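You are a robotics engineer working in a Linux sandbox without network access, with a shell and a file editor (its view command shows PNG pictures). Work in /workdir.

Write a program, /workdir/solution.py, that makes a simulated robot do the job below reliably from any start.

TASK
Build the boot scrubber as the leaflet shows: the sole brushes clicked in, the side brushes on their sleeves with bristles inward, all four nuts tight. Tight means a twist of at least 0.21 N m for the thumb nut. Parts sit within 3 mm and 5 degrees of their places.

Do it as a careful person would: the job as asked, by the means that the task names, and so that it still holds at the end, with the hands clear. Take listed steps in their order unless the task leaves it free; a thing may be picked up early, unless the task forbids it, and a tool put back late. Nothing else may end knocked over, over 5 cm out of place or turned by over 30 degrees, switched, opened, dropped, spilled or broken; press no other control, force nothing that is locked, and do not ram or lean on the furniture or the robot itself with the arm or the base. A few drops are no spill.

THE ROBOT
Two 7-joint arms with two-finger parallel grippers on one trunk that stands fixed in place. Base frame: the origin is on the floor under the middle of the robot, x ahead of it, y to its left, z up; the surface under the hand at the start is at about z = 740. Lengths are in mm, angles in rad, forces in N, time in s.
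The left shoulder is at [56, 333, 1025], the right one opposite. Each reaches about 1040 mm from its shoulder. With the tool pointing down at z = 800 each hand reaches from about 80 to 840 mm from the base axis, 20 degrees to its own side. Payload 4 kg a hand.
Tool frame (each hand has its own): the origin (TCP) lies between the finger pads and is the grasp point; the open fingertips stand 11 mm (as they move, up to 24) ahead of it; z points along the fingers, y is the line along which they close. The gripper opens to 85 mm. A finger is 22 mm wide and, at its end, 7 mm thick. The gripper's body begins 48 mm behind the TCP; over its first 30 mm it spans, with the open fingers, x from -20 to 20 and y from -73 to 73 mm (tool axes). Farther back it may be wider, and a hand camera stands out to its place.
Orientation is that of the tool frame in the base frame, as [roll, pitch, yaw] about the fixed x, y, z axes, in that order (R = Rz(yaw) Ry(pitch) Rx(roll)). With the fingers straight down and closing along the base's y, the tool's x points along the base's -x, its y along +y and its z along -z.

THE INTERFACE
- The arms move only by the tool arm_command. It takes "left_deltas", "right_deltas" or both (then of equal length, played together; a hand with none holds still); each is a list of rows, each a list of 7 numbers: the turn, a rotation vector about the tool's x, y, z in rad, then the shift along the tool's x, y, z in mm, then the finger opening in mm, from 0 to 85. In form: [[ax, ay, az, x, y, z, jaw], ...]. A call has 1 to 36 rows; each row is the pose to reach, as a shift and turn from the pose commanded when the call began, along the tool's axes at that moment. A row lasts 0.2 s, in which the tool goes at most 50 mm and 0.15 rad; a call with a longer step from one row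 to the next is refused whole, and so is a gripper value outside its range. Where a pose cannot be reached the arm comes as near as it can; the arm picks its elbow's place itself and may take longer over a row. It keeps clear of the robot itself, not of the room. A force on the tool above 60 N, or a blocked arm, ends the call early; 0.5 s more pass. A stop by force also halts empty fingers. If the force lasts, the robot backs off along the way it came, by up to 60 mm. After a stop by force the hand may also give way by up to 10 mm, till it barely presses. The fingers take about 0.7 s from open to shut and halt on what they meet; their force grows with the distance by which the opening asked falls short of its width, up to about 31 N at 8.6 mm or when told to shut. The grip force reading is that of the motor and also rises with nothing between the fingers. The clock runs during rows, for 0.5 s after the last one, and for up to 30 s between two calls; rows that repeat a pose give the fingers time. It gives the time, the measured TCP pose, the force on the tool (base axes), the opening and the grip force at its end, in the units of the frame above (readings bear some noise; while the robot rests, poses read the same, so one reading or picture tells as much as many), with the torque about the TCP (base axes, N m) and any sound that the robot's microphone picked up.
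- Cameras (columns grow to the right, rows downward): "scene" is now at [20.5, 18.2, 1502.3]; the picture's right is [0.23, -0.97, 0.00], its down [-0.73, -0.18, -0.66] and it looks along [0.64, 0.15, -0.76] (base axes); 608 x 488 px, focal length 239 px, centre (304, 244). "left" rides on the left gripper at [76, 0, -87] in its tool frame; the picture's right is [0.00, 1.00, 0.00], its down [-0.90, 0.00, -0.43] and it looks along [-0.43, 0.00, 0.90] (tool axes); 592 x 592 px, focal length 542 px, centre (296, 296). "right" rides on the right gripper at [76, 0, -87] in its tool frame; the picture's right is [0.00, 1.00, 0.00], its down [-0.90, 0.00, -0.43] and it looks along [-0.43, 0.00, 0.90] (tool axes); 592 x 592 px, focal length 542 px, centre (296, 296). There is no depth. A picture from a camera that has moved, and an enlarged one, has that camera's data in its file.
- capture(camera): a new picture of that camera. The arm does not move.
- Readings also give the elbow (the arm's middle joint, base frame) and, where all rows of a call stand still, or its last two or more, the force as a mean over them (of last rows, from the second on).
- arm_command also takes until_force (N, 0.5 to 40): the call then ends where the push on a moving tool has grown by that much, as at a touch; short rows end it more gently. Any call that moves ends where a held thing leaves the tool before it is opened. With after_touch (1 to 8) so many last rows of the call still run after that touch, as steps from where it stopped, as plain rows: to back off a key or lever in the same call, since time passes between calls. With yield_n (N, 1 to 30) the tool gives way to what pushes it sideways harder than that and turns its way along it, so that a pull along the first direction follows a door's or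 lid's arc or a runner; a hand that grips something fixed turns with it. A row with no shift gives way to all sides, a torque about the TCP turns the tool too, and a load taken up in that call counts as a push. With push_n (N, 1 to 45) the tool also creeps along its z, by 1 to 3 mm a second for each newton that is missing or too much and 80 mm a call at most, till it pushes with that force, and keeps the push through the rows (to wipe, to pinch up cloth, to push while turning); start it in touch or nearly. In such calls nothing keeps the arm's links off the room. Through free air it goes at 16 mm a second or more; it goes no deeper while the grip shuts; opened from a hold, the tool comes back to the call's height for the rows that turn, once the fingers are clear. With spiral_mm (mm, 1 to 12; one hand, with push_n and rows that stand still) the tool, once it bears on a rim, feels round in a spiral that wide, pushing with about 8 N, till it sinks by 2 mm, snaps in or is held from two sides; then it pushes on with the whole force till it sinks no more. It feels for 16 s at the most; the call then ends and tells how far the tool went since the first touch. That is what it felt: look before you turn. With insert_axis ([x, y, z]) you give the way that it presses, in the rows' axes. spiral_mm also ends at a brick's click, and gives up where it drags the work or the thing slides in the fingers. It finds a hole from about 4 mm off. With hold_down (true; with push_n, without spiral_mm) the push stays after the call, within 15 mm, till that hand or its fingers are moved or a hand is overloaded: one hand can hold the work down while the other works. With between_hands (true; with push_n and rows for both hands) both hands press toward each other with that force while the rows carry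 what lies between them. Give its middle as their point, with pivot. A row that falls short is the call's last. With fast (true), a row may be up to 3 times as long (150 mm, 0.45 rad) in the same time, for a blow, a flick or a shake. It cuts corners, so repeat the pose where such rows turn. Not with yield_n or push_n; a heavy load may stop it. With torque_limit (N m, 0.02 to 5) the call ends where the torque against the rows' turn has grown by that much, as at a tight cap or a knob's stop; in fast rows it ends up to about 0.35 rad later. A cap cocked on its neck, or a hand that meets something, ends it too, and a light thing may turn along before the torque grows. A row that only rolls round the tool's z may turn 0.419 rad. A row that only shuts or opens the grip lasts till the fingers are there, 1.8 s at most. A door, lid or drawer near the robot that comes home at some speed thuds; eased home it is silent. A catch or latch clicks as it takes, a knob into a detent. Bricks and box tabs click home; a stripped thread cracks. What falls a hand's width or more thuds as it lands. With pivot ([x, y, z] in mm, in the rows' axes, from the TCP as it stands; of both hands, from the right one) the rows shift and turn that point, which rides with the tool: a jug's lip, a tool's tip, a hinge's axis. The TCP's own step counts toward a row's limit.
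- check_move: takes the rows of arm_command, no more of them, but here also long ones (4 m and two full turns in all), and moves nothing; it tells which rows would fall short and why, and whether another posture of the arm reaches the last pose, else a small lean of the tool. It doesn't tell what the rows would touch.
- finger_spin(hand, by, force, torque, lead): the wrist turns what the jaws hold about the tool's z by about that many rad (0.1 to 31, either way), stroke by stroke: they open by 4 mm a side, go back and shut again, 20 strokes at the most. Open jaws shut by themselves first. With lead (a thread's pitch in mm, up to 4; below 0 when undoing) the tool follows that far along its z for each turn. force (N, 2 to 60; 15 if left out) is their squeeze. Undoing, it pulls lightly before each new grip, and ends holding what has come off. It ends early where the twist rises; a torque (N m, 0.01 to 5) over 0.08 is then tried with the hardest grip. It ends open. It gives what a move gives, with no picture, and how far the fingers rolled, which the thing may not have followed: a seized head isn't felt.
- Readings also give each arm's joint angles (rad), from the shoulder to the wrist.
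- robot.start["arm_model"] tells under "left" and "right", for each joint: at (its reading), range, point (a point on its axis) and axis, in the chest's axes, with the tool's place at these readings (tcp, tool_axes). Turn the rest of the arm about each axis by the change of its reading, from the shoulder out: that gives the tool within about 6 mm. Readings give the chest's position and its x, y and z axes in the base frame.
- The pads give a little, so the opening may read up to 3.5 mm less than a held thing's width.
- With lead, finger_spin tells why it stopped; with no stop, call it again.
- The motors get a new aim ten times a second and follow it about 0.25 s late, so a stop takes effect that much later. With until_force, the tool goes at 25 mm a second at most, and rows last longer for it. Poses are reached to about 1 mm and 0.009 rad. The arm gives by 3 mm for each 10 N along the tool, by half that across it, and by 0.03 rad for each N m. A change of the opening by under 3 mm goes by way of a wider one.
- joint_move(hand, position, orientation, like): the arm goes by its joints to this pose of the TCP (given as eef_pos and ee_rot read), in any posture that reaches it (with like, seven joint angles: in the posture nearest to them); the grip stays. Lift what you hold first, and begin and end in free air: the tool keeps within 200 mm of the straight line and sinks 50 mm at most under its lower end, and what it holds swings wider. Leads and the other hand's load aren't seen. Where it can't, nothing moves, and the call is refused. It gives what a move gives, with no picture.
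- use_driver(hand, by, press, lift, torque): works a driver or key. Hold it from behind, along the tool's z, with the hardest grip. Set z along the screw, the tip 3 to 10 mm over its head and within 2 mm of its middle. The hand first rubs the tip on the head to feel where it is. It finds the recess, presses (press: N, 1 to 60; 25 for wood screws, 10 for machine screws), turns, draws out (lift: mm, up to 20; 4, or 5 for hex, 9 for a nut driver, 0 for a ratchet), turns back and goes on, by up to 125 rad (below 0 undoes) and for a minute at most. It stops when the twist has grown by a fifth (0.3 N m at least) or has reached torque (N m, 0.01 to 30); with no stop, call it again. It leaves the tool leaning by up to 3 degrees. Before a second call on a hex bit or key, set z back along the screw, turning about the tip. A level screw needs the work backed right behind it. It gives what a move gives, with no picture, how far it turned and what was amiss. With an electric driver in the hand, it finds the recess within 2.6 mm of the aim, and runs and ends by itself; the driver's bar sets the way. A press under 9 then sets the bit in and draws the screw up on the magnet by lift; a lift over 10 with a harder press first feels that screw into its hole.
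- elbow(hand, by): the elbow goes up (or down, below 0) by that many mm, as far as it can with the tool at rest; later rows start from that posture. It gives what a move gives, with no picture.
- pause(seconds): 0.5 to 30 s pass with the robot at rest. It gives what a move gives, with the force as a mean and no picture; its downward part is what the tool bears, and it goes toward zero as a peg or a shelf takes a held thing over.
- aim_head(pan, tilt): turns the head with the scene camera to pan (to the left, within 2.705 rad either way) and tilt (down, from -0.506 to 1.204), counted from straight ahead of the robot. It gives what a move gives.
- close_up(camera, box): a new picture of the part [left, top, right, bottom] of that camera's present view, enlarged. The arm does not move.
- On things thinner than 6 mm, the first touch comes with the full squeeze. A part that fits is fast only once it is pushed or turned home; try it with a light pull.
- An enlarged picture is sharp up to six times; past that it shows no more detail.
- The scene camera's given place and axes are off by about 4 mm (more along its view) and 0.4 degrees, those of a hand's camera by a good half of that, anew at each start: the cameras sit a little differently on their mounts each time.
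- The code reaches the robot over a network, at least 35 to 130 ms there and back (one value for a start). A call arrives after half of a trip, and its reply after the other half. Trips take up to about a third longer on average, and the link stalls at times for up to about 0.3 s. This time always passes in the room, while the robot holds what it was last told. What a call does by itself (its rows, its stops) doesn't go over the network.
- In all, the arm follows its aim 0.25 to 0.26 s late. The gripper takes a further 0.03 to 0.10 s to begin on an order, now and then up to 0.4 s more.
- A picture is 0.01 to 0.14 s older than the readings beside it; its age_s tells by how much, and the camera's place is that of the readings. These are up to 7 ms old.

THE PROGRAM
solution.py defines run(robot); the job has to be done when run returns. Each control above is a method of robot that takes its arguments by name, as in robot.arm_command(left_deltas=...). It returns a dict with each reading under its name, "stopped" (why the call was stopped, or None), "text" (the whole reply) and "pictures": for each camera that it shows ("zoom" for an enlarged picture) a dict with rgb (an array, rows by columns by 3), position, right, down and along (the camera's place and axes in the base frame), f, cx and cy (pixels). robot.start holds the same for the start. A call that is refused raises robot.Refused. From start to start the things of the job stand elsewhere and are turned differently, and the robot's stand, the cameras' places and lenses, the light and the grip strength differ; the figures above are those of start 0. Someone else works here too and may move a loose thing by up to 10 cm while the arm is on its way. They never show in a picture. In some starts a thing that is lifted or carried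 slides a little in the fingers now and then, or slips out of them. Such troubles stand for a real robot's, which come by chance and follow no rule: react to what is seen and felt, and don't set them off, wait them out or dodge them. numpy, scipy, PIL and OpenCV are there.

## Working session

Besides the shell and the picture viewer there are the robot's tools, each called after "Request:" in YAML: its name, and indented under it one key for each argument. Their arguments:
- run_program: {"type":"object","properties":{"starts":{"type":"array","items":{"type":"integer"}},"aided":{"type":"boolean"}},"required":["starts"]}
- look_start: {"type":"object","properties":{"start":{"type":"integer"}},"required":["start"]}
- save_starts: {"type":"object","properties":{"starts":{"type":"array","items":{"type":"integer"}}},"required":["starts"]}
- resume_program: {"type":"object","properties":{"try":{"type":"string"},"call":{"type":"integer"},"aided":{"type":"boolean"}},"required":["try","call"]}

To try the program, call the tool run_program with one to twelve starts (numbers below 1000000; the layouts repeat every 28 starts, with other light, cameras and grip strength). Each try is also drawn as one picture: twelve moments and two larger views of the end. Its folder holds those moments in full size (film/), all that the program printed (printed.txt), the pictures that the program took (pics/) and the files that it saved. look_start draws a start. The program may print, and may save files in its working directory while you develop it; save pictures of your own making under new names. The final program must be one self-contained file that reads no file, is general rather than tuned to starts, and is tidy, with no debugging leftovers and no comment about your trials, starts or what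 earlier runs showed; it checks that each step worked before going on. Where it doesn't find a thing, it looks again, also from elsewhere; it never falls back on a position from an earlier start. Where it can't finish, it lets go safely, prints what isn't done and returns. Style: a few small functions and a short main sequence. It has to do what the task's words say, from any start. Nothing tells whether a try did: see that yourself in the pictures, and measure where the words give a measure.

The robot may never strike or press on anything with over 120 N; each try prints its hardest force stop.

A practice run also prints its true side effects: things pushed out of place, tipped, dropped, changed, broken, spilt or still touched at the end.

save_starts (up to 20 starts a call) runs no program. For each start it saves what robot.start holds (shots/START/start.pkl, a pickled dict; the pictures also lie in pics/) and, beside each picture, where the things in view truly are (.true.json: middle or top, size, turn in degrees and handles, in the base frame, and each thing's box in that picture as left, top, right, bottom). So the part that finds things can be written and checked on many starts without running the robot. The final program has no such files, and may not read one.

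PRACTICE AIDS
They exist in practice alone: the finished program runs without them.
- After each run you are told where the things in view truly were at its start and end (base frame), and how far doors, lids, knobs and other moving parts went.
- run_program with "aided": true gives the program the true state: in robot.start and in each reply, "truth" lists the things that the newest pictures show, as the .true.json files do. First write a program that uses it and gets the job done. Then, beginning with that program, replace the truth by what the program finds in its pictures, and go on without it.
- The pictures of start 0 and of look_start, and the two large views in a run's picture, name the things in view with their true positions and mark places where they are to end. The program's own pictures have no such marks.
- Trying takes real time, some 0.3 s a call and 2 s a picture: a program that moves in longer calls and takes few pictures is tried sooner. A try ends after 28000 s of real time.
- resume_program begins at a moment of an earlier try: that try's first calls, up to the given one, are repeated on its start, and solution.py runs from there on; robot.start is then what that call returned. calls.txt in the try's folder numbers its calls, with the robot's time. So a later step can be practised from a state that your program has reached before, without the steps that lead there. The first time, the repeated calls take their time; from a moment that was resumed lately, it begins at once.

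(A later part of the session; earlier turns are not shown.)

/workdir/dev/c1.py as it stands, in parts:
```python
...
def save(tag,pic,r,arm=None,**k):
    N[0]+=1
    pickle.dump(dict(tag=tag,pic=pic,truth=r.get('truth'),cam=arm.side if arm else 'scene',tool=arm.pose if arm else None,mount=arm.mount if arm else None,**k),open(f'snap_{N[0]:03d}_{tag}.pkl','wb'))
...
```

```bash
cd /workdir; sed -n 900,1320p solution.py
```

```text
    return Thing(place.kind, pose) if there else None


def plate_unmoved(job, view):
    """Tells whether the picture shows the plate where it was. One picture corrects its pose only in part."""
    pose, support = refine([view], job.built, reach=3)
    unmoved = support > 0.5 and abs(apply(pose, PLATE.body) - job.plate.solids[0]).max() < 2.5
    job.plate.pose[:2, 3] += unmoved * (pose - job.plate.pose)[:2, 3] / 5
    return unmoved


# ---------------------------------------------------------------- planning

@dataclass
class Grip:
    cost: float
    arm: Arm
    hold: Hold
    twin: np.ndarray

    def tool(self, thing):
        return thing.pose @ self.twin @ self.hold.tool


def best_grip(arm, thing, hold, obstacles, picking, least_room=3.0):
    """The cheapest turn in which the arm can take up (or put down) the thing in this hold, or None."""
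    reachable, own = [], thing.cloud
    for twin in thing.kind.twins:
        tool = thing.pose @ twin @ hold.tool
        if tool[2, 2] < -0.5 and abs(tool[2, 1]) < (0.62 if picking else 0.72):
            poses = [tool, raised(tool, TABLE + 134 - own[:, 2].min()), backed(tool)][:2 + picking]
            reachable.append((max(map(arm.strain, poses)) + 4 * abs(tool[2, 1]), twin, tool))
    best = None
    for strain, twin, tool in sorted(reachable, key=lambda entry: entry[0]):
        if strain == np.inf or best and best.cost < strain + 0.1:
            break
        lowest = apply(tool, np.vstack(hand_solids(hold.opening)))[:, 2].min()
        if lowest > max(own[:, 2].min() - 15, TABLE + 1.5) and clearance(tool, hold.opening, own) > 1:
            room = (room_on_way if picking else clearance)(tool, hold.opening, obstacles)
            cost = strain + 8 / max(room, 1) - 8 / 30 + arm.job.whim()
            if room > least_room and not (best and best.cost < cost):
                best = Grip(cost, arm, hold, twin)
    return best


def direct_plan(job, thing, place, obstacles):
    """The cheapest (cost, grip to take up, grip to put down) with the fingers straight down, or None."""
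    best = None
    for hold, arm in product([hold for hold in thing.kind.holds if hold.plain], job.arms):
        if thing.pose[2, 2] < 0.9999 or best and best[0] < hold.cost + 0.8:
            break
        pick = best_grip(arm, thing, hold, obstacles, True)
        put = pick and best_grip(arm, job.at(place, place.kind.let_go), hold, obstacles, False)
        if put and (not best or hold.cost + pick.cost + put.cost < best[0]):
            best = (hold.cost + pick.cost + put.cost, pick, put)
    return best


def free_spots(job, thing, rest, obstacles):
    """Poses on the table with room for the thing to rest so; first the roomy and handy ones, far from the edges."""
    (low, high), near, found = job.extent, KDTree(np.vstack([obstacles, job.clutter])[:, :2]), []
    grid = np.mgrid[low[0]:min(high[0], job.fence + 30, 740):25, low[1]:high[1]:25].reshape(2, -1).T
    for turn in thing.kind.turns(rest, PI / 6):
        points = grid[:, None] + apply(turn, thing.kind.footprint)[:, :2]
        room = near.query(points, distance_upper_bound=80)[0].min(1).clip(1, 80) * ((points > low) & (points < high)).all(axis=(1, 2))
        cost = 300 / (room + 1) + np.hypot(grid[:, 0] - 560, grid[:, 1] - thing.middle[1] / 2) / 200 + job.whim(len(grid))
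        cost += (140 - np.c_[grid - low, high - grid].min(1)).clip(0) / 30
        found += [(cost[k], flat(*grid[k], TABLE) @ turn) for k in np.flatnonzero(room > 24)]
    return [Thing(thing.kind, pose) for _, pose in sorted(found, key=lambda entry: entry[0])[:400]]


def find_spot(job, thing, picks, obstacles, places=(), keep_free=()):
    """The best (pick, spot, grip there) to put a thing down so that it can go on from there, or None.

    picks(holds) gives the grips to choose from. From its first rest it must get to one of the places, if any are given.
    """
    kind = thing.kind
    for rank, rest in enumerate(kind.rests):
        holds_here = kind.holds_for(rank)
        better = kind.holds_for(min(rank - 1, 1)) if rank else [hold for hold in holds_here if hold.plain]
        onward = list(product([hold for hold in holds_here if hold in better][:8], job.arms))
        grips = picks(holds_here)
        for pick, spot in product(grips, free_spots(job, thing, rest, np.vstack([obstacles, *keep_free])) if grips else ()):
            put = best_grip(pick.arm, spot, pick.hold, obstacles, False)
            if put and any(best_grip(arm, spot, hold, obstacles, True) for hold, arm in onward):
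                if rank or not places or any(direct_plan(job, spot, place, obstacles) for place in places):
                    return pick, spot, put
    return None


def relay_plan(job, thing, **wishes):
    """A grip that takes the thing up in any hold, a better spot for it and the grip there, or None."""
    def picks(holds_here):
        grips = (best_grip(arm, thing, hold, obstacles, True, 1.5) for hold, arm in product(holds_here, job.arms))
        return sorted(islice(filter(None, grips), 8), key=lambda grip: grip.cost + grip.hold.cost)

    obstacles = job.obstacles(thing)
    return find_spot(job, thing, picks, obstacles, **wishes)


def plate_strain(job, pose):
    """The cost of the open place that is hardest to reach, were the plate there."""
    def strain(place):
        over = raised(pose @ place.pose @ place.kind.holds[0].tool, 134 - place.pose[2, 3])[:3, 3]
        return min(arm.strain(tool_pose(over, arm.facing(over))) for arm in job.arms)

    return max(strain(place) for place in PLACES if place not in (job.tight if place.kind is NUT else job.filled))


def pull_plan(job):
    """The best shift that brings the plate within reach, and the parts that are in its way."""
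    def in_way(thing):
        gaps = [(abs(apply(np.linalg.inv(flat(*share * shift) @ job.plate.pose), thing.cloud))[:, :2] - PLATE.body.max(0)[:2]).max(1).min()
                for share in np.linspace(0, 1, 5)]
        return min(gaps) < min(gaps[0] - 1, 14)

    plans = []
    for shift in np.mgrid[-240:1:16, -240:241:16, :1].reshape(3, -1).T:
        end = Thing(PLATE, flat(*shift) @ job.plate.pose)
        strain, outline = plate_strain(job, end.pose), end.solids[0][:, :2]
        if strain < np.inf and ((outline > job.extent[0]) & (outline < job.extent[1])).all() and not any(map(in_way, job.fixtures)):
            things = list(filter(in_way, job.loose))
            plans.append((np.linalg.norm(shift) / 60 + strain + len(things), flat(*shift), things))
    if not plans:
        raise Trouble("the plate can't be brought within reach")
    return min(plans, key=lambda plan: plan[0])[1:]


# ---------------------------------------------------------------- handling

def sight(job, thing, view):
    """Finds the thing in a hand camera's picture; tells whether it is about where it was taken to be."""
    found = detect(view, thing.kind, (thing.middle[:2] - 40, thing.middle[:2] + 40), 2, rise=1.5, expected=[thing.pose])
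    seen = next((one for one in found if min(job.loose, key=one.gap) is thing), None)
    if seen is None:
        raise Trouble(f"a {thing.kind.name} is not where it was")
    if thing.kind is NUT and abs(seen.pose[2, 2]) > 0.9:
        seen.pose = true_side_up(view, seen)
    gap, thing.pose = min(((abs(apply(seen.pose @ twin, thing.kind.body) - thing.solids[0]).max(), seen.pose @ twin)
                           for twin in thing.kind.twins), key=lambda entry: entry[0])
    return gap < 16


def close_in(job, thing, grip):
    """Brings the open fingers round the thing. False if it turned out to lie so that the plan must be made anew."""
    arm = job.use(grip.arm)
    arm.jaw, job.last_handled = grip.hold.opening, thing.middle
    arm.travel(backed(grip.tool(thing)))
    arm.reach(backed(grip.tool(thing)), 5)
    first = arm.look()
    if not sight(job, thing, first) or room_on_way(grip.tool(thing), arm.jaw, job.obstacles(thing)) < 0.5:
        return False
    arm.reach(backed(grip.tool(thing), 50), 5)
    pose, support = refine([first, arm.look()], thing, reach=3, rise=3)
    if support < 0.5:
        raise Trouble(f"a {thing.kind.name} is not where it was")
    thing.pose = pose
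    for back in (42, 0):
        arm.reach(backed(grip.tool(thing), back), 1.2)
    return True


def take(job, thing, grip):
    """Takes the thing up; tells whether it did. If that leads to trouble, the thing is in doubt from then on."""
    arm, kind = grip.arm, thing.kind
    job.refuted.append(thing)
    there = close_in(job, thing, grip)
    if there:
        arm.seize(kind, grip.hold)
    job.refuted.remove(thing)
    if not there:
        return False
    job.loose.remove(thing)
    arm.held, arm.hold = Thing(kind, np.linalg.inv(grip.hold.tool)), grip.hold
    if job.over_plate(thing) and arm.feel(arm.lifted(arm.pose), 25, 10, yield_n=3):
        arm.grip(grip.hold.opening)
        raise Trouble(f"a {kind.name} is caught on the scrubber")
    arm.rise()
    return True


def check_hold(arm):
    """Measures how the thing sits in the fingers."""
    def place(numbers, _):
        return arm.pose @ frame(numbers[:3], numbers[3:]) @ arm.held.pose

    view, spread = arm.look(), np.array([1, 0.2, 1, 0.003, 0.015, 0.003]) / 3
    tried = [fit_outline([view], arm.held.kind, place, spread * reach, reach) for reach in (3, 14)]
    numbers, support = tried[int(tried[1][1] > tried[0][1] + 0.04)]
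    if support < 0.5 or abs(arm.read("width") - arm.hold.width) > 3:
        raise Trouble(f"a {arm.held.kind.name} has shifted too far in the fingers")
    arm.held.pose = frame(numbers[:3], numbers[3:]) @ arm.held.pose


def let_go(arm):
    arm.grip(arm.hold.opening)
    arm.rise()


def set_down(job, spot, grip):
    arm, tool = grip.arm, grip.tool(spot)
    arm.travel(tool)
    if not arm.feel(raised(tool, 6), 25, 6):
        arm.feel(raised(tool, -12), 6, 3)
    job.loose.append(spot)
    let_go(arm)


def relay(job, thing, **wishes):
    """Moves a thing to a better spot; tells whether there was one."""
    plan = relay_plan(job, thing, **wishes)
    if plan and take(job, thing, plan[0]):
        set_down(job, *plan[1:])
    return bool(plan)


def insert(job, place, grip):
    """Brings the held part down on its place. It is let go only once it is there."""
    arm, kind = grip.arm, place.kind

    def tool(height):
        return job.at(place, height).pose @ grip.twin @ np.linalg.inv(arm.held.pose)

    def height():
        return (arm.pose @ arm.held.pose)[2, 3] - job.at(place).pose[2, 3]

    def lower(to, speed, force):
        return height() > to + 1 and arm.feel(raised(arm.pose, to - height()), speed, force, yield_n=2)

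    arm.heard = ""
    for _ in range(3):
        arm.travel(tool(0))
        check_hold(arm)
        arm.reach(tool(kind.entry + 4), 0.8)
        for _ in range(2):
            if not (lower(max(kind.entry - 10, kind.let_go), 6, 7) or lower(kind.let_go + 5, 25, 9) or lower(-8, 6, 6)):
                raise Trouble(f"a {kind.name} found nothing to rest on")
            for feeling_round in (False, True):
                if feeling_round:
                    arm.play([np.zeros(6)] * 3, push_n=10 if kind is SOLE else 6, spiral_mm=4)
                if "snap" in arm.heard if kind is SOLE else height() < kind.let_go + 2.5:
                    return let_go(arm)
    raise Trouble(f"a {kind.name} would not go into its place")


def confirm(job, place, arm):
    """Looks that a part sits in its place, and returns it."""
    tool = arm.viewpoint(job.at(place).middle, heading_and_lean(arm.pose)[0], 250)
    if tool is not None:
        arm.travel(tool)
    view = arm.look()
    part = seated(job, place, view)
    if part is None:
        raise Trouble(f"a {place.kind.name} is not in its place")
    if place not in job.filled:
        job.filled.append(place)
    if not plate_unmoved(job, view):
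        measure_plate(job)
    return part


def cheapest(grips):
    return min(filter(None, grips), key=lambda grip: grip.cost + grip.hold.cost, default=None)


def press_home(job, place):
    """Presses on a sole brush that has fallen into its frame; tells whether it then sits as low as it should."""
    sole = job.at(place)
    grip = cheapest(best_grip(arm, sole, SOLE.holds[0], job.obstacles(), False) for arm in job.arms)
    if grip is None:
        return False
    arm = job.use(grip.arm)
    tool = grip.tool(sole)
    tool[2, 3] = sole.cloud[:, 2].max() + fingertip(4)
    arm.jaw = 4
    arm.travel(tool)
    pressed = not arm.feel(raised(tool, 8), 25, 6) and arm.feel(raised(tool, -10), 5, 10)
    home = pressed and arm.pose[2, 3] < tool[2, 3] + 1.5
    arm.rise()
    return home


def bring_plate_near(job):
    """One step toward having the plate within reach: clears its way, or draws it by its middle frame."""
    shift, in_way = pull_plan(job)
    if in_way:
        swept = [job.plate.cloud + share * shift[:3, 3] for share in (0.5, 1, 1.2)]
        if not any(relay(job, thing, keep_free=swept) for thing in in_way):
            raise Trouble("the plate's way can't be cleared")
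        return
    handle = job.at(PLACES[1]) if PLACES[1] in job.filled else Thing(FRAME, job.plate.pose)
    posts = np.vstack([apply(job.plate.pose, filled(post)) for post in PLATE.bulk[1:]])
    obstacles = np.vstack([posts, *[thing.cloud for thing in job.loose + job.fixtures]])
    grips = [best_grip(arm, handle, hold, obstacles, True) for hold, arm in product(handle.kind.holds[:9], job.arms)]
    grip = cheapest(grip for grip in grips if grip and grip.arm.strain(shift @ grip.tool(handle)) < np.inf)
    if grip is None:
        raise Trouble("no hand can draw the plate")
    arm, tool = job.use(grip.arm), grip.tool(handle)
    arm.jaw, job.surveyed = grip.hold.opening, False
    arm.travel(backed(tool))
    if not plate_unmoved(job, arm.look()) and not job.doubt:
        raise Trouble("the plate is not where it was")
    arm.reach(tool)
    arm.seize(handle.kind, grip.hold)
    arm.feel(shift @ arm.pose, 25, 30)
    arm.grip(grip.hold.opening)
    arm.rise()


def advance(job, kind):
    """One step toward fitting a part of this kind. One that lies on the plate or stands on end comes first."""
    places = job.open_places(kind)
    things = [thing for thing in job.loose if thing.kind is kind]
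    if len(things) < len(places):
        return search(job, kind)
    urgent = [thing for thing in things if job.over_plate(thing) or thing.cloud[:, 2].max() > TABLE + 100]
    if not urgent and plate_strain(job, job.plate.pose) == np.inf:
        return bring_plate_near(job)
    things = urgent or things
    plans = [(plan, thing, place) for thing, place in product(things, places)
             if (plan := direct_plan(job, thing, place, job.obstacles(thing)))]
    if plans:
        (_, pick, put), thing, place = min(plans, key=lambda entry: entry[0][0])
        if take(job, thing, pick):
            insert(job, place, put)
            confirm(job, place, put.arm)
    elif not any(relay(job, thing, places=places) for thing in things):
        neighbours = [other for other in job.loose if 0 < other.gap(things[0]) < 130]
        if not any(relay(job, other, keep_free=[grown(things[0].cloud, 40)]) for other in neighbours):
            raise Trouble(f"no hand can get at a {kind.name}")


def snug(arm, tool):
    """Slow strokes on a nut that is home; the pads skid less in them than in quick ones."""
    for _ in range(3):
        arm.move(tool)
        arm.seize(NUT, NUT.holds[0])
        arm.follow([arm.pose @ frame(turn=(0, 0, angle)) for angle in np.linspace(0, 1, 72)], torque_limit=2 * NUT_TORQUE)
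        arm.grip(NUT.holds[0].opening)


def tighten(job, place):
    grip = cheapest(best_grip(arm, job.at(place, NUT.let_go), NUT.holds[0], job.obstacles(), False) for arm in job.arms)
    if grip is None:
        return bring_plate_near(job)
    arm = job.use(grip.arm)
    arm.jaw = grip.hold.opening
    nut, seat = confirm(job, place, arm), job.at(place)
    tool = raised(grip.tool(seat), np.clip(nut.middle[2] - seat.middle[2], 0, NUT.let_go - 1) + 1.5)
    job.use(arm).travel(tool)
    arm.reach(tool)
    while "stopped:" not in arm.reply["text"] and arm.pose[2, 3] > grip.tool(seat)[2, 3] - 2:
        arm.call("finger_spin", hand=arm.side, by=31, lead=THREAD_PITCH, torque=NUT_TORQUE)
    twisted = "rose to the torque" in arm.reply["text"]
    if twisted:
        snug(arm, raised(grip.tool(seat), 1.5))
    arm.rise()
    if not twisted or confirm(job, place, arm).middle[2] > seat.middle[2] + 4.5:
        raise Trouble("a nut would not tighten")
    job.tight.append(place)


def recover(job):
    """Frees the hands and looks at the whole table anew."""
    for arm in job.arms:
        if arm.held:
            found = find_spot(job, Thing(arm.held.kind, arm.pose @ arm.held.pose),
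                              lambda holds_here: [Grip(0, arm, arm.hold, None)] * (arm.hold in holds_here), job.obstacles())
            if not found:
                raise Trouble(f"there is no room to put a {arm.held.kind.name} down")
            set_down(job, *found[1:])
        elif arm.jaw == 0:
            arm.grip(min(arm.read("width") + 13, 85))
    survey(job)


def persist(job, finished, step, *arguments):
    """Repeats a step till its aim is reached, looking at the whole table anew after any trouble."""
    troubles, job.doubt, deadline = [], 0, job.clock() + PATIENCE
    while not finished():
        if job.clock() > deadline:
            raise Trouble("the job is not getting on")
        try:
            step(job, *arguments) if job.surveyed else recover(job)
        except Trouble as trouble:
            print("trouble:", trouble)
            troubles.append(str(trouble))
            job.surveyed, job.doubt = False, min(troubles.count(str(trouble)), 4)


def leave(arm):
    """Lets down whatever the hand still holds, and takes the arm out of the way."""
    with suppress(Trouble):
        if arm.held:
            arm.feel(raised(arm.pose, TABLE - arm.pose[2, 3]), 25, 6)
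            let_go(arm)
    with suppress(Trouble):
        arm.park()


def run(robot):
    job = Job(robot)
    try:
        for arm in job.arms:
            persist(job, lambda: arm.calibrated, calibrate_hand, arm)
        job.surveyed = False
        for count, place in enumerate(PLACES):
            persist(job, lambda: len(job.filled) > count, advance, place.kind)
        for place in PLACES[-4:]:
            persist(job, lambda: place in job.tight, tighten, place)
        print("The boot scrubber is built.")
    except Trouble:
        print("Not fitted:", [place.kind.name for place in job.open_places()], "- nuts not tight:", 4 - len(job.tight))
    for arm in job.arms:
        leave(arm)
```

```bash
cd /workdir; head -5 runs/032_start348/calls.txt | cut -c1-300; wc -l runs/032_start348/calls.txt; grep -n "aim_head" runs/032_start348/calls.txt | cut -c1-200; ls runs/032_start348/pics | wc -l; ls runs/032_start348/pics | head -150 | tr '\n' ' '
```

```text
1 1.1 s pause
2 2.1 s pause
3 3.2 s pause
4 3.9 s arm_command
5 5.0 s pause
892 runs/032_start348/calls.txt
21:21 31.6 s aim_head
78:78 132.7 s aim_head
106:106 210.4 s aim_head
136:136 280.6 s aim_head
244:244 480.1 s aim_head
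542:542 961.2 s aim_head
244
000_left.json 000_left.png 000_right.json 000_right.png 000_scene.json 000_scene.png 026_scene.json 026_scene.png 027_zoom.json 027_zoom.png 028_zoom.json 028_zoom.png 029_zoom.json 029_zoom.png 035_left.json 035_left.png 038_left.json 038_left.png 042_left.json 042_left.png 045_left.json 045_left.png 049_left.json 049_left.png 053_left.json 053_left.png 067_right.json 067_right.png 070_right.json 070_right.png 074_right.json 074_right.png 077_right.json 077_right.png 081_right.json 081_right.png 084_right.json 084_right.png 095_scene.json 095_scene.png 096_zoom.json 096_zoom.png 097_zoom.json 097_zoom.png 098_zoom.json 098_zoom.png 101_left.json 101_left.png 105_left.json 105_left.png 111_left.json 111_left.png 128_scene.json 128_scene.png 129_zoom.json 129_zoom.png 130_zoom.json 130_zoom.png 131_zoom.json 131_zoom.png 134_left.json 134_left.png 138_left.json 138_left.png 143_left.json 143_left.png 162_scene.json 162_scene.png 163_zoom.json 163_zoom.png 164_zoom.json 164_zoom.png 165_zoom.json 165_zoom.png 168_left.json 168_left.png 171_left.json 171_left.png 176_left.json 176_left.png 179_left.json 179_left.png 190_left.json 190_left.png 202_left.json 202_left.png 207_left.json 207_left.png 211_left.json 211_left.png 221_left.json 221_left.png 234_left.json 234_left.png 240_left.json 240_left.png 243_left.json 243_left.png 254_left.json 254_left.png 278_scene.json 278_scene.png 279_zoom.json 279_zoom.png 280_zoom.json 280_zoom.png 281_zoom.json 281_zoom.png 284_left.json 284_left.png 287_left.json 287_left.png 292_left.json 292_left.png 295_left.json 295_left.png 305_left.json 305_left.png 318_left.json 318_left.png 323_left.json 323_left.png 326_left.json 326_left.png 337_left.json 337_left.png 353_left.json 353_left.png 358_left.json 358_left.png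 361_left.json 361_left.png 373_left.json 373_left.png 389_left.json 389_left.png 400_right.json 400_right.png 403_right.json 403_right.png 413_right.json 413_right.png 427_right.json 427_right.png 437_left.json 437_left.png 440_left.json 440_left.png 450_left.json 450_left.png 
```

```bash
cd /workdir; for s in $(seq 344 355); do echo "== $s"; cat runs/032_start$s/printed.txt; done; cat dev/t334.py | head -40
```

```text
== 344
trouble: a sole brush is not where it was
The boot scrubber is built.
== 345
trouble: a sole brush is not where it was
The boot scrubber is built.
== 346
trouble: a sole brush is not where it was
trouble: a sleeve slipped from the fingers
The boot scrubber is built.
== 347
The boot scrubber is built.
== 348
trouble: a sole brush found nothing to rest on
trouble: the fingers missed a nut
The boot scrubber is built.
== 349
trouble: a side brush slipped from the fingers
trouble: a nut slipped from the fingers
trouble: no hand can get at a nut
trouble: no hand can get at a nut
trouble: the fingers missed a nut
trouble: no hand can get at a nut
trouble: a nut slipped from the fingers
The boot scrubber is built.
== 350
The boot scrubber is built.
== 351
The boot scrubber is built.
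== 352
The boot scrubber is built.
== 353
The boot scrubber is built.
== 354
trouble: a sole brush is not where it was
The boot scrubber is built.
== 355
trouble: a sleeve slipped from the fingers
trouble: a side brush is not where it was
trouble: a nut slipped from the fingers
The boot scrubber is built.
import sys,json,glob; sys.path.insert(0,'/workdir')
import solution
from solution import *
np.set_printoptions(precision=1,suppress=True)
def pic(n):
    f=glob.glob(f'/workdir/keep/334/{n}_*.png')[0]; p=json.load(open(f[:-3]+'json')); p['rgb']=np.ascontiguousarray(cv2.imread(f)[...,::-1]); return p
class R:
    def __init__(s,n): s.n=n
    def capture(s,camera): return {'pictures':{'scene':pic(s.n)}}
    def close_up(s,camera,box): s.n+=1; return {'pictures':{'zoom':pic(s.n)}}
def d(t): return f"{t.middle} yaw {np.degrees(np.arctan2(-t.pose[0,1],t.pose[1,1])):.0f} up {t.pose[2,2]:.0f}"
_f=solution.fits
def fits(*a,**k):
    r=_f(*a,**k)
    if a[1] is SIDE: print('     fits',[f'{s:.2f} {d(t)}' for s,t in r if s>0.55])
    return r
solution.fits=fits
if __name__=='__main__':
  for n in (194,261):
    v=table_view(R(n),np.eye(4)); plate=detect(v,PLATE,WORK_AREA,1,rise=10)[0]; plate.pose=raised(plate.pose,TABLE-plate.pose[2,3])
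    _,c=calibrate([v],plate,20,4); v.pose=v.pose@c
    print(n); found=detect(v,SIDE,WORK_AREA,2,rise=0.1); print('  ->',[d(t) for t in found])
  t=min(found,key=lambda t:t.middle[1])
  M=np.c_[np.r_[np.array([[0,1,0],[-.902,0,-.431],[-.431,0,.902]]).T,[[0,0,0]]],[76,0,-87,1]]
  p=pic(663); h=View(p,camera_pose(p)); tool=h.pose@np.linalg.inv(M); h.shade(h.hidden,[apply(tool,grown(s,0.7)) for s in hand_solids(69)[:8]])
  print('hand aimed at',backed(tool,-130)[:3,3])
  true=detect(h,SIDE,(t.middle[:2]-40,t.middle[:2]+40),2,rise=1.5); print('fresh',[d(x) for x in true])
  flip=true[0].pose@flat(0,-28,0,PI)
  print('with flipped expectation',[d(x) for x in detect(h,SIDE,(t.middle[:2]-40,t.middle[:2]+40),2,rise=1.5,expected=[flip])])
```

```bash
cd /workdir; sed -n 205,246p runs/032_start348/calls.txt; sed -n 505,545p runs/032_start348/calls.txt; ls runs/032_start348/pics | grep png | tail -60 | tr '\n' ' '
```

```text
205 405.4 s pause
206 406.4 s pause
207 412.6 s arm_command
208 413.7 s pause
209 413.7 s capture
210 418.9 s arm_command
211 420.0 s pause
212 420.1 s capture
213 421.0 s arm_command
214 422.1 s pause
215 424.4 s arm_command
216 425.5 s pause
217 426.6 s arm_command
218 428.8 s arm_command
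219 429.8 s pause
220 436.0 s arm_command
221 437.1 s pause
222 437.1 s capture
223 442.3 s arm_command
224 443.4 s pause
225 444.2 s arm_command
226 445.2 s pause
227 447.8 s arm_command
228 449.9 s arm_command
229 451.0 s pause
230 453.6 s arm_command
231 454.6 s pause
232 459.0 s arm_command
233 460.0 s pause
234 466.2 s arm_command
235 467.6 s arm_command
236 468.6 s arm_command
237 470.4 s arm_command
238 471.4 s pause
239 472.5 s pause
240 474.4 s arm_command
241 475.4 s pause
242 478.0 s arm_command
243 479.1 s pause
244 480.1 s aim_head
245 480.2 s capture
246 480.3 s close_up
505 909.5 s arm_command
506 911.9 s arm_command
507 912.8 s arm_command
508 914.0 s arm_command
509 915.0 s pause
510 916.2 s arm_command
511 917.3 s pause
512 917.3 s capture
513 918.6 s pause
514 919.6 s pause
515 920.8 s pause
516 922.3 s arm_command
517 923.4 s pause
518 927.5 s arm_command
519 928.6 s pause
520 931.7 s arm_command
521 932.8 s pause
522 932.8 s capture
523 938.3 s arm_command
524 939.4 s pause
525 939.4 s capture
526 940.4 s arm_command
527 941.5 s pause
528 943.8 s arm_command
529 944.9 s pause
530 945.6 s arm_command
531 946.7 s pause
532 947.9 s arm_command
533 948.9 s pause
534 949.9 s arm_command
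535 950.9 s pause
536 952.9 s arm_command
537 953.9 s pause
538 955.5 s arm_command
539 956.5 s pause
540 959.1 s arm_command
541 960.2 s pause
542 961.2 s aim_head
543 961.3 s capture
544 961.4 s close_up
545 961.4 s close_up
337_left.png 353_left.png 358_left.png 361_left.png 373_left.png 389_left.png 400_right.png 403_right.png 413_right.png 427_right.png 437_left.png 440_left.png 450_left.png 464_left.png 469_left.png 472_left.png 483_left.png 494_left.png 504_right.png 508_right.png 532_left.png 535_left.png 545_left.png 556_left.png 567_right.png 570_right.png 588_scene.png 589_zoom.png 590_zoom.png 591_zoom.png 594_left.png 597_left.png 607_right.png 610_right.png 621_right.png 633_right.png 638_right.png 641_right.png 651_right.png 664_right.png 669_right.png 672_right.png 696_left.png 699_left.png 709_left.png 718_left.png 728_right.png 731_right.png 755_left.png 758_left.png 768_left.png 779_left.png 789_right.png 824_right.png 829_right.png 863_right.png 873_left.png 908_left.png 913_left.png 947_left.png 
```

```bash
cd /workdir; python3 - <<'E'
from PIL import Image, ImageDraw
import glob
ids=[234,240,243,254,281,284]
W=420
im=Image.new('RGB',(W*3,W*2))
for k,n in enumerate(ids):
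    f=glob.glob(f'runs/032_start348/pics/{n}_*.png')[0]
    t=Image.open(f).convert('RGB'); t.thumbnail((W,W)); ImageDraw.Draw(t).text((4,4),str(n),fill='red'); im.paste(t,(k%3*W,k//3*W))
im.save('pics/c348.png')
E
```

```text
(no output)
```

View /workdir/pics/c348.png

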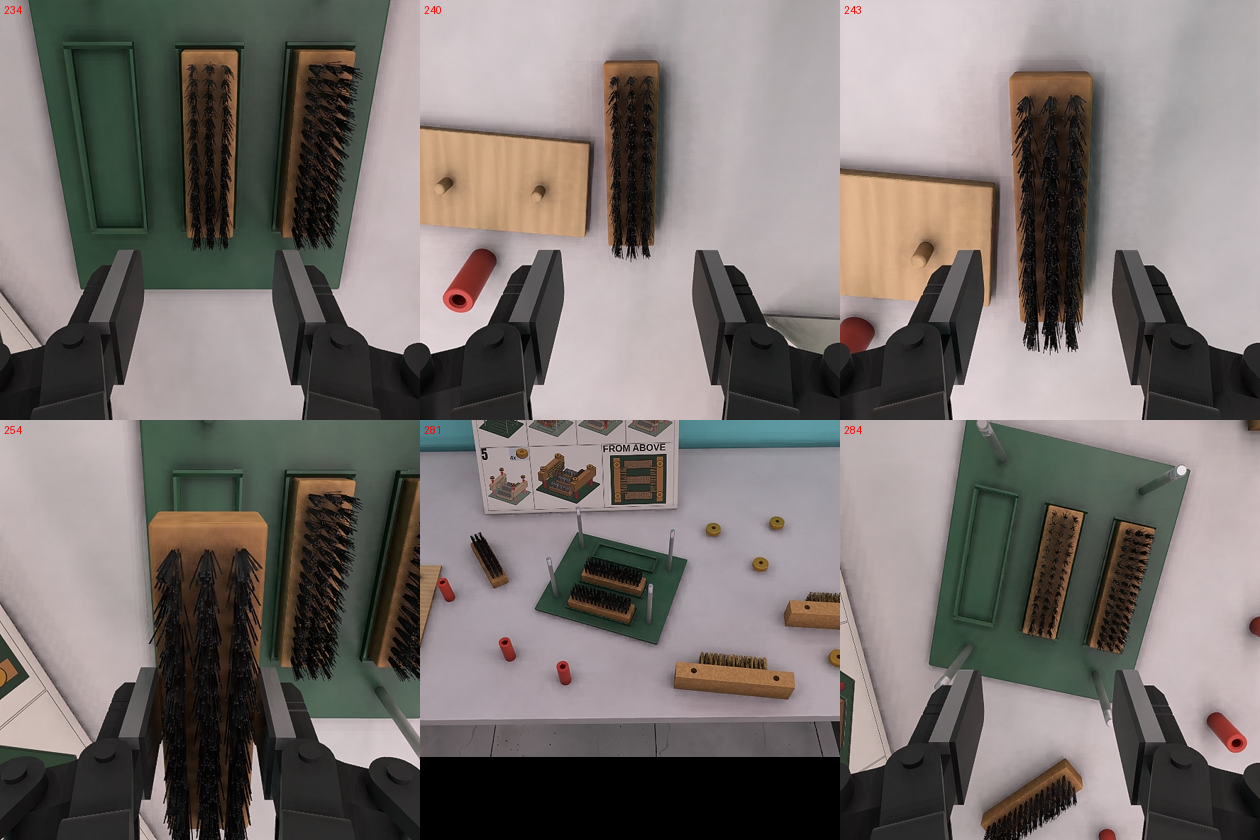

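```bash
cd /workdir; cat dev/twist.py; echo -----; cat dev/snug.py; echo -----; cat dev/torque.py; echo ----; cat dev/mk.sh; cat dev/log.py; ls runs | tr '\n' ' '
```

```text
# ---- DEV: how twist grows with the nut's turn
def _run(robot):
    job = Job(robot)
    for arm in job.arms:
        persist(job, lambda: arm.calibrated, calibrate_hand, arm)
    job.surveyed = False
    for count, place in enumerate(PLACES[3:10]):
        persist(job, lambda: len(job.filled) > count, advance, place.kind)
    for k, place in enumerate([p for p in job.filled if p.kind is NUT]):
        persist(job, lambda: place in job.tight, tighten, place)
        grip = cheapest(best_grip(a, job.at(place, NUT.let_go), NUT.holds[0], job.obstacles(), False) for a in job.arms)
        a = job.use(grip.arm); a.jaw = 43; tool = raised(grip.tool(job.at(place)), 1.5)
        a.travel(tool); a.reach(tool); a.heard = ''
        def yaw():
            T = robot.capture(camera=a.side).get('truth') or []
            t = min([t for t in T if t['name'] == 'thumb nut'], key=lambda t: np.linalg.norm(t['centre'] - job.at(place).middle), default={})
            return t.get('yaw'), t.get('centre'), [t['yaw'] for t in T if t['name'] == 'scrubber plate']
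        def tq(n=10):
            v = []
            for _ in range(n): a.call('pause', seconds=0.7); v.append(a.read('torque')[2])
            return f"T {np.mean(v):.3f}+-{np.std(v):.3f} h{np.degrees(heading_and_lean(a.pose)[0]):.2f} w{a.read('width')} f{a.read('finger_force')} {a.heard}"
        def spin(**k):
            a.call('finger_spin', hand=a.side, **k); a.jaw = 43
            log('TORQUE spin', k, yaw(), a.heard, [l for l in a.reply['text'].split('\n') if l.startswith(('stop', 'the ', 'fingers', 'strokes'))])
        y0 = yaw()[0]; log('TORQUE final', y0)
        def back(): return (yaw()[0] - y0 + 180) % 360 - 180
        for j in range(6):
            spin(by=-0.35, torque=1.0, force=60)
            if back() > 14: break
        a.grip(43); a.grip(0); b = back()
        if b > 22: a.play([(0, 0, np.radians(b - 20) * (i + 1) / 10, 0, 0, 0) for i in range(10)])
        log('TORQUE shut', tq(), back())
        for j in range(22):
            a.play([(0, 0, 0.028, 0, 0, 0)] * 2); log('TORQUE turn', j, tq(), back())
        a.grip(43); log('TORQUE open', back())
        for t in (0.3, 0.3, 1.0, 1.0, 1.0):
            spin(by=5, lead=1.25, torque=t)
        a.rise()
    for arm in job.arms: leave(arm)
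-----


# ---- DEV: how much the slow stroke adds
_snug = snug
def snug(a, tool):
    def yaw():
        T = a.robot.capture(camera=a.side).get('truth') or []
        t = min([t for t in T if t['name'] == 'thumb nut'], key=lambda t: np.linalg.norm(t['centre'] - tool[:3, 3]), default={})
        return t.get('yaw')
    out = [yaw()]
    for k in range(3):
        _snug(a, tool); out.append(yaw())
    log('TORQUE', out, a.heard)
-----

# ---- DEV: measure how much twist each nut takes before it turns on
_leave = leave; DONE = []
def leave(arm):
    job = arm.job
    if not DONE and len(job.tight) == 4:
        DONE.append(1)
        for k, place in enumerate(PLACES[-4:][:2]):
            try:
                grip = cheapest(best_grip(a, job.at(place, NUT.let_go), NUT.holds[0], job.obstacles(), False) for a in job.arms)
                a = job.use(grip.arm); a.jaw = 43; tool = raised(grip.tool(job.at(place)), 1)
                a.travel(tool); a.reach(tool); a.grip(0)
                def yaw():
                    T = job.robot.capture(camera=a.side).get('truth') or []
                    t = min([t for t in T if t['name'] == 'thumb nut'], key=lambda t: np.linalg.norm(t['centre'] - job.at(place).middle), default={})
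                    return t.get('yaw')
                out = [yaw(), a.read('finger_force')]
                for _ in range(8):
                    a.play([(0, 0, 0.01, 0, 0, 0)] * 3); a.call('pause', seconds=0.5)
                    out.append((round(a.read('torque')[2], 2), round(np.degrees(heading_and_lean(a.pose)[0]), 1), yaw()))
                log('TORQUE', *out)
                a.grip(43); a.rise()
            except Trouble as e: log('TORQUE failed', e)
    _leave(arm)
----
#!/bin/sh
# mk.sh [extra files]  -> solution.py
cd /workdir/dev && cat p1_geom.py p2_things.py p3_vision.py p4_arm.py p5_plan.py p6_job.py "$@" > ../solution.py && python -m py_compile ../solution.py && wc -l ../solution.py


# ---- DEV HOOKS
import pickle, time, builtins, traceback, os
np.set_printoptions(precision=2, suppress=True, linewidth=200)
LOG = open('log.txt', 'w'); ST = dict(n=0, clock=0, depth=0, truth={})
def log(*a):
    LOG.write(f"{ST['clock']:7.1f} " + ' ' * ST['depth'] + ' '.join(str(x) for x in a) + '\n'); LOG.flush()
def pz(p):
    if p[2, 2] < -0.3:
        h, l = heading_and_lean(p); return f"{p[:3,3].round(1)} h{np.degrees(h):.1f} l{np.degrees(l).round(1)}"
    return f"{p[:3,3].round(2)} y{np.degrees(np.arctan2(-p[0,1],p[1,1])):.2f} t{np.degrees(np.arccos(min(1,p[2,2]))):.0f}"
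def show(a):
    if isinstance(a, Thing): return f"<{a.kind.name} {pz(a.pose)}>"
    if isinstance(a, Grip): return f"<{a.arm.side} c{a.cost:.1f} hold {pz(a.hold.tool)}>"
    if isinstance(a, Arm): return a.side
    if isinstance(a, Kind): return a.name
    return ''
def traced(name):
    f = globals()[name]
    def g(*a, **k):
        log('>', name, *[s for s in map(show, a) if s]); ST['depth'] += 1; t = time.process_time()
        try: r = f(*a, **k)
        except Trouble as e:
            if not hasattr(e, 'logged'): log('!! TROUBLE', e); e.logged = 1
            raise
        finally: ST['depth'] -= 1
        if name in ('survey', 'search'):
            j = a[0]; pk = lambda ts: [(t.kind.name, t.pose) for t in ts]
            pickle.dump(dict(plate=j.plate.pose, fixtures=pk(j.fixtures), loose=pk(j.loose), filled=[PLACES.index(p) for p in j.filled], extent=j.extent, clutter=j.clutter), open(f"job{ST['clock']:.0f}.pkl", 'wb'))
            odd = {(t['name'][:9], tuple(t['centre']), t['tilt']) for t in ST.get('lasttruth') or [] if t['name'] in ('sole brush', 'side brush', 'thumb nut', 'spacer sleeve') and t['tilt'] > 2}
            if odd: log('  truth odd', odd)
        if name == 'survey':
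            for t in [a[0].plate] + a[0].fixtures + a[0].loose: log('   ', show(t))
            log('extent', a[0].extent.ravel(), 'filled', len(a[0].filled))
        if name in ('measure_plate', 'calibrate_hand'): log('    plate', pz(a[0].plate.pose))
        if name == 'check_hold': log('    held dev', (a[0].held.pose @ a[0].hold.tool)[:3, 3], np.degrees(cv2.Rodrigues((a[0].held.pose @ a[0].hold.tool)[:3, :3])[0].ravel()))
        return r
    globals()[name] = g
for _n in 'survey search calibrate_hand measure_plate plate_unmoved take check_hold set_down relay insert confirm bring_plate_near tighten press_home'.split():
    if _n in globals(): traced(_n)
_vi = View.__init__
def _view(self, picture, pose):
    _vi(self, picture, pose); ST['n'] += 1; self.id = ST['n']
    cv2.imwrite(f'v{self.id:03d}.png', picture['rgb'][..., ::-1])
    pickle.dump(dict(pose=pose, f=picture['f'], cx=picture['cx'], cy=picture['cy'], tool=ST.get('tool'), width=ST.get('width'), truth=ST.get('lasttruth')), open(f'v{self.id:03d}.pkl', 'wb'))
View.__init__ = _view
_fo = fit_outline; FITS = []
def fit_outline(views, kind, place, spread, reach):
    n, sup = _fo(views, kind, place, spread, reach)
    FITS.append(dict(ids=[v.id for v in views], kind=kind.name, poses=[place(n, v) for v in views], cams=[v.pose for v in views], sup=sup, det=ST.get('det')))
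    if not ST.get('det'): log('  fit', kind.name, [v.id for v in views], f'sup {sup:.2f}', np.array(n).round(3).tolist())
    return n, sup
_de = detect
def detect(view, kind, *a, **k):
    ST['det'] = 1; i = len(FITS); r = _de(view, kind, *a, **k); ST['det'] = 0
    log('  detect', kind.name, view.id, len(r), sorted([round(float(f['sup']), 2) for f in FITS[i:]])[::-1]); return r
_ds = detect_stray
def detect_stray(views, kind, *a, **k):
    pickle.dump(dict(spot=a[0], known=[(t.kind.name, t.pose) for t in a[1]], hidden=[v.hidden for v in views]), open(f'stray{views[0].id}.pkl', 'wb'))
    ST['det'] = 1; i = len(FITS); t = time.process_time(); r = _ds(views, kind, *a, **k); ST['det'] = 0
    log('  stray', kind.name, [v.id for v in views], show(r), sorted([round(float(f['sup']), 2) for f in FITS[i:]])[::-1], f'{time.process_time()-t:.0f}s'); return r
class Spy:
    def __init__(s, r): s.r = r; s.start = r.start; s.Refused = r.Refused; s.k = 0
    def __getattr__(s, name):
        def f(**k):
            r = getattr(s.r, name)(**k); s.k += 1
            if r.get('clock') is not None: ST['clock'] = r['clock']; ST['last'] = r
            side = k.get('hand') or next((x[:-7] for x in k if x.endswith('_deltas')), None)
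            if name == 'capture':
                ST['lasttruth'] = r.get('truth'); c = k['camera']; l = ST.get('last')
                if c != 'scene': ST['tool'] = frame(l[c + '_eef_pos'], Rotation.from_euler('xyz', l[c + '_ee_rot']).as_rotvec()); ST['width'] = l[c + '_width']
            extra = [l.replace('the force on the tool changed by as much as was asked','force').split('; the commanded')[0][:170] for l in r['text'].split('\n') if (l.startswith(('stop', 'heard', 'the ', 'fingers', 'strokes')) or 'short' in l) and not l.startswith('stops so far')]
            if side:
                p = frame(r[side + '_eef_pos'], Rotation.from_euler('xyz', r[side + '_ee_rot']).as_rotvec())
                log(f'. #{s.k}', side[0], name[:5], len(k.get(side + '_deltas', [])), {a: b for a, b in k.items() if a in ('until_force', 'push_n')} or '', pz(p), 'F', r[side + '_contact_force'], 'w', r[side + '_width'], 'q', np.round(r[side + '_joint angles'], 1).tolist(), *extra)
            elif extra and name == 'pause': log('. pause', *extra)
            return r
        return f
_run = run
def print(*a): log('PRINT', *a)
def run(robot):
    try: _run(Spy(robot))
    except Exception: log(traceback.format_exc()); builtins.print(traceback.format_exc()[-600:])
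    finally: pickle.dump(FITS, open('fits.pkl', 'wb')); log('cpu', time.process_time())
_pr = print; SEEN = []
def print(*a):
    _pr(*a); s = ' '.join(map(str, a)); SEEN.append(s)
    if 'slipped' not in s and 'DROPPED' not in s and (SEEN[-12:].count(s) > 3 or 'is to be found' in s and SEEN.count(s) > 1): raise RuntimeError('dev abort: ' + s)
002_start1 004_start0 005_start0 006_start0 007_start0 008_start13 008_start17 008_start20 008_start26 008_start4 008_start7 009_start0 010_start0 011_start0 011_start2 012_start2 013_start0 013_start1 013_start13 013_start22 013_start26 013_start4 014_start4 015_start0 015_start1 015_start18 015_start26 015_start4 015_start9 016_start1 016_start18 016_start19 016_start26 016_start4 016_start9 017_start10 017_start15 017_start18 017_start21 017_start26 017_start3 017_start4 017_start7 018_start32 018_start37 018_start38 018_start46 018_start54 018_start55 019_start38 019_start54 019_start55 020_start56 020_start57 020_start58 020_start59 020_start60 020_start61 020_start62 020_start63 020_start64 020_start67 020_start69 020_start78 021_start56 022_start56 022_start57 022_start69 023_start56 023_start57 023_start62 023_start69 024_start56 025_start100 025_start101 025_start102 025_start103 025_start104 025_start105 025_start106 025_start107 025_start108 025_start109 025_start110 025_start111 029_start308 029_start309 029_start310 029_start311 029_start312 029_start313 029_start314 029_start315 029_start316 029_start317 029_start318 029_start319 030_start320 030_start321 030_start322 030_start323 030_start324 030_start325 030_start326 030_start327 030_start328 030_start329 030_start330 030_start331 031_start332 031_start333 031_start334 031_start335 031_start336 031_start337 031_start338 031_start339 031_start340 031_start341 031_start342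 031_start343 032_start344 032_start345 032_start346 032_start347 032_start348 032_start349 032_start350 032_start351 032_start352 032_start353 032_start354 032_start355 
```

```bash
cd /workdir; for d in runs/022_* runs/023_* runs/024_* runs/025_start100 runs/027_* runs/028_*; do echo "== $d"; ls $d 2>/dev/null | tr '\n' ' '; echo; done; ls keep
```

```text
== runs/022_start56
calls.txt film.png fits.pkl job142.pkl job33.pkl log.txt printed.txt solution.py v001.pkl v001.png v002.pkl v002.png v003.pkl v003.png v004.pkl v004.png v005.pkl v005.png v006.pkl v006.png v007.pkl v007.png v008.pkl v008.png v009.pkl v009.png v010.pkl v010.png v011.pkl v011.png v012.pkl v012.png v013.pkl v013.png v014.pkl v014.png v015.pkl v015.png v016.pkl v016.png v017.pkl v017.png v018.pkl v018.png v019.pkl v019.png v020.pkl v020.png v021.pkl v021.png v022.pkl v022.png v023.pkl v023.png v024.pkl v024.png v025.pkl v025.png v026.pkl v026.png v027.pkl v027.png v028.pkl v028.png v029.pkl v029.png v030.pkl v030.png v031.pkl v031.png v032.pkl v032.png v033.pkl v033.png v034.pkl v034.png v035.pkl v035.png v036.pkl v036.png v037.pkl v037.png v038.pkl v038.png v039.pkl v039.png v040.pkl v040.png v041.pkl v041.png v042.pkl v042.png v043.pkl v043.png v044.pkl v044.png v045.pkl v045.png v046.pkl v046.png v047.pkl v047.png v048.pkl v048.png v049.pkl v049.png v050.pkl v050.png v051.pkl v051.png v052.pkl v052.png v053.pkl v053.png v054.pkl v054.png 
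== runs/022_start57
calls.txt film.png fits.pkl job136.pkl job24.pkl log.txt printed.txt solution.py v001.pkl v001.png v002.pkl v002.png v003.pkl v003.png v004.pkl v004.png v005.pkl v005.png v006.pkl v006.png v007.pkl v007.png v008.pkl v008.png v009.pkl v009.png v010.pkl v010.png v011.pkl v011.png v012.pkl v012.png v013.pkl v013.png v014.pkl v014.png v015.pkl v015.png v016.pkl v016.png v017.pkl v017.png v018.pkl v018.png v019.pkl v019.png v020.pkl v020.png v021.pkl v021.png v022.pkl v022.png v023.pkl v023.png v024.pkl v024.png v025.pkl v025.png v026.pkl v026.png v027.pkl v027.png v028.pkl v028.png v029.pkl v029.png v030.pkl v030.png v031.pkl v031.png v032.pkl v032.png v033.pkl v033.png v034.pkl v034.png v035.pkl v035.png v036.pkl v036.png v037.pkl v037.png v038.pkl v038.png v039.pkl v039.png v040.pkl v040.png v041.pkl v041.png v042.pkl v042.png v043.pkl v043.png v044.pkl v044.png v045.pkl v045.png v046.pkl v046.png v047.pkl v047.png v048.pkl v048.png v049.pkl v049.png v050.pkl v050.png v051.pkl v051.png v052.pkl v052.png v053.pkl v053.png v054.pkl v054.png v055.pkl v055.png v056.pkl v056.png v057.pkl v057.png v058.pkl v058.png v059.pkl v059.png v060.pkl v060.png 
== runs/022_start69
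calls.txt film.png fits.pkl job140.pkl job32.pkl log.txt printed.txt solution.py v001.pkl v001.png v002.pkl v002.png v003.pkl v003.png v004.pkl v004.png v005.pkl v005.png v006.pkl v006.png v007.pkl v007.png v008.pkl v008.png v009.pkl v009.png v010.pkl v010.png v011.pkl v011.png v012.pkl v012.png v013.pkl v013.png v014.pkl v014.png v015.pkl v015.png v016.pkl v016.png v017.pkl v017.png v018.pkl v018.png v019.pkl v019.png v020.pkl v020.png v021.pkl v021.png v022.pkl v022.png v023.pkl v023.png v024.pkl v024.png v025.pkl v025.png v026.pkl v026.png v027.pkl v027.png v028.pkl v028.png v029.pkl v029.png v030.pkl v030.png v031.pkl v031.png v032.pkl v032.png v033.pkl v033.png v034.pkl v034.png v035.pkl v035.png v036.pkl v036.png v037.pkl v037.png v038.pkl v038.png v039.pkl v039.png v040.pkl v040.png v041.pkl v041.png v042.pkl v042.png v043.pkl v043.png v044.pkl v044.png v045.pkl v045.png v046.pkl v046.png v047.pkl v047.png v048.pkl v048.png v049.pkl v049.png v050.pkl v050.png v051.pkl v051.png v052.pkl v052.png v053.pkl v053.png v054.pkl v054.png v055.pkl v055.png v056.pkl v056.png 
== runs/023_start56
calls.txt film.png fits.pkl job145.pkl job33.pkl log.txt printed.txt solution.py v001.pkl v001.png v002.pkl v002.png v003.pkl v003.png v004.pkl v004.png v005.pkl v005.png v006.pkl v006.png v007.pkl v007.png v008.pkl v008.png v009.pkl v009.png v010.pkl v010.png v011.pkl v011.png v012.pkl v012.png v013.pkl v013.png v014.pkl v014.png v015.pkl v015.png v016.pkl v016.png v017.pkl v017.png v018.pkl v018.png v019.pkl v019.png v020.pkl v020.png v021.pkl v021.png v022.pkl v022.png v023.pkl v023.png v024.pkl v024.png v025.pkl v025.png v026.pkl v026.png v027.pkl v027.png v028.pkl v028.png v029.pkl v029.png v030.pkl v030.png v031.pkl v031.png v032.pkl v032.png v033.pkl v033.png v034.pkl v034.png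 v035.pkl v035.png v036.pkl v036.png v037.pkl v037.png v038.pkl v038.png v039.pkl v039.png v040.pkl v040.png v041.pkl v041.png v042.pkl v042.png v043.pkl v043.png v044.pkl v044.png v045.pkl v045.png v046.pkl v046.png v047.pkl v047.png v048.pkl v048.png 
== runs/023_start57
calls.txt film.png fits.pkl job135.pkl job24.pkl log.txt printed.txt solution.py v001.pkl v001.png v002.pkl v002.png v003.pkl v003.png v004.pkl v004.png v005.pkl v005.png v006.pkl v006.png v007.pkl v007.png v008.pkl v008.png v009.pkl v009.png v010.pkl v010.png v011.pkl v011.png v012.pkl v012.png v013.pkl v013.png v014.pkl v014.png v015.pkl v015.png v016.pkl v016.png v017.pkl v017.png v018.pkl v018.png v019.pkl v019.png v020.pkl v020.png v021.pkl v021.png v022.pkl v022.png v023.pkl v023.png v024.pkl v024.png v025.pkl v025.png v026.pkl v026.png v027.pkl v027.png v028.pkl v028.png v029.pkl v029.png v030.pkl v030.png v031.pkl v031.png v032.pkl v032.png v033.pkl v033.png v034.pkl v034.png v035.pkl v035.png v036.pkl v036.png v037.pkl v037.png v038.pkl v038.png v039.pkl v039.png v040.pkl v040.png v041.pkl v041.png v042.pkl v042.png v043.pkl v043.png v044.pkl v044.png v045.pkl v045.png v046.pkl v046.png v047.pkl v047.png v048.pkl v048.png v049.pkl v049.png v050.pkl v050.png v051.pkl v051.png v052.pkl v052.png v053.pkl v053.png v054.pkl v054.png 
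== runs/023_start62
calls.txt film.png fits.pkl job145.pkl job216.pkl job32.pkl log.txt printed.txt solution.py v001.pkl v001.png v002.pkl v002.png v003.pkl v003.png v004.pkl v004.png v005.pkl v005.png v006.pkl v006.png v007.pkl v007.png v008.pkl v008.png v009.pkl v009.png v010.pkl v010.png v011.pkl v011.png v012.pkl v012.png v013.pkl v013.png v014.pkl v014.png v015.pkl v015.png v016.pkl v016.png v017.pkl v017.png v018.pkl v018.png v019.pkl v019.png v020.pkl v020.png v021.pkl v021.png v022.pkl v022.png v023.pkl v023.png v024.pkl v024.png v025.pkl v025.png v026.pkl v026.png v027.pkl v027.png v028.pkl v028.png v029.pkl v029.png v030.pkl v030.png v031.pkl v031.png v032.pkl v032.png v033.pkl v033.png v034.pkl v034.png v035.pkl v035.png v036.pkl v036.png v037.pkl v037.png v038.pkl v038.png v039.pkl v039.png v040.pkl v040.png v041.pkl v041.png v042.pkl v042.png v043.pkl v043.png v044.pkl v044.png v045.pkl v045.png v046.pkl v046.png v047.pkl v047.png v048.pkl v048.png v049.pkl v049.png v050.pkl v050.png v051.pkl v051.png v052.pkl v052.png v053.pkl v053.png 
== runs/023_start69
calls.txt film.png fits.pkl job142.pkl job32.pkl log.txt printed.txt solution.py v001.pkl v001.png v002.pkl v002.png v003.pkl v003.png v004.pkl v004.png v005.pkl v005.png v006.pkl v006.png v007.pkl v007.png v008.pkl v008.png v009.pkl v009.png v010.pkl v010.png v011.pkl v011.png v012.pkl v012.png v013.pkl v013.png v014.pkl v014.png v015.pkl v015.png v016.pkl v016.png v017.pkl v017.png v018.pkl v018.png v019.pkl v019.png v020.pkl v020.png v021.pkl v021.png v022.pkl v022.png v023.pkl v023.png v024.pkl v024.png v025.pkl v025.png v026.pkl v026.png v027.pkl v027.png v028.pkl v028.png v029.pkl v029.png v030.pkl v030.png v031.pkl v031.png v032.pkl v032.png v033.pkl v033.png v034.pkl v034.png v035.pkl v035.png v036.pkl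 v036.png v037.pkl v037.png v038.pkl v038.png v039.pkl v039.png v040.pkl v040.png v041.pkl v041.png v042.pkl v042.png v043.pkl v043.png v044.pkl v044.png v045.pkl v045.png v046.pkl v046.png v047.pkl v047.png v048.pkl v048.png v049.pkl v049.png v050.pkl v050.png 
== runs/024_start56
calls.txt film.png fits.pkl log.txt printed.txt solution.py 
== runs/025_start100
calls.txt film.png fits.pkl job147.pkl job32.pkl log.txt printed.txt solution.py v001.pkl v001.png v002.pkl v002.png v003.pkl v003.png v004.pkl v004.png v005.pkl v005.png v006.pkl v006.png v007.pkl v007.png v008.pkl v008.png v009.pkl v009.png v010.pkl v010.png v011.pkl v011.png v012.pkl v012.png v013.pkl v013.png v014.pkl v014.png v015.pkl v015.png v016.pkl v016.png v017.pkl v017.png v018.pkl v018.png v019.pkl v019.png v020.pkl v020.png v021.pkl v021.png v022.pkl v022.png v023.pkl v023.png v024.pkl v024.png v025.pkl v025.png v026.pkl v026.png v027.pkl v027.png v028.pkl v028.png v029.pkl v029.png v030.pkl v030.png v031.pkl v031.png v032.pkl v032.png v033.pkl v033.png v034.pkl v034.png v035.pkl v035.png v036.pkl v036.png v037.pkl v037.png v038.pkl v038.png v039.pkl v039.png v040.pkl v040.png v041.pkl v041.png v042.pkl v042.png v043.pkl v043.png v044.pkl v044.png v045.pkl v045.png v046.pkl v046.png v047.pkl v047.png v048.pkl v048.png v049.pkl v049.png v050.pkl v050.png v051.pkl v051.png v052.pkl v052.png v053.pkl v053.png v054.pkl v054.png v055.pkl v055.png v056.pkl v056.png v057.pkl v057.png v058.pkl v058.png v059.pkl v059.png v060.pkl v060.png v061.pkl v061.png v062.pkl v062.png v063.pkl v063.png v064.pkl v064.png v065.pkl v065.png v066.pkl v066.png v067.pkl v067.png v068.pkl v068.png v069.pkl v069.png v070.pkl v070.png v071.pkl v071.png v072.pkl v072.png v073.pkl v073.png v074.pkl v074.png v075.pkl v075.png v076.pkl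 v076.png v077.pkl v077.png v078.pkl v078.png v079.pkl v079.png v080.pkl v080.png v081.pkl v081.png v082.pkl v082.png v083.pkl v083.png v084.pkl v084.png 
== runs/027_*

== runs/028_*

334
solution_031.py
solution_032.py
```

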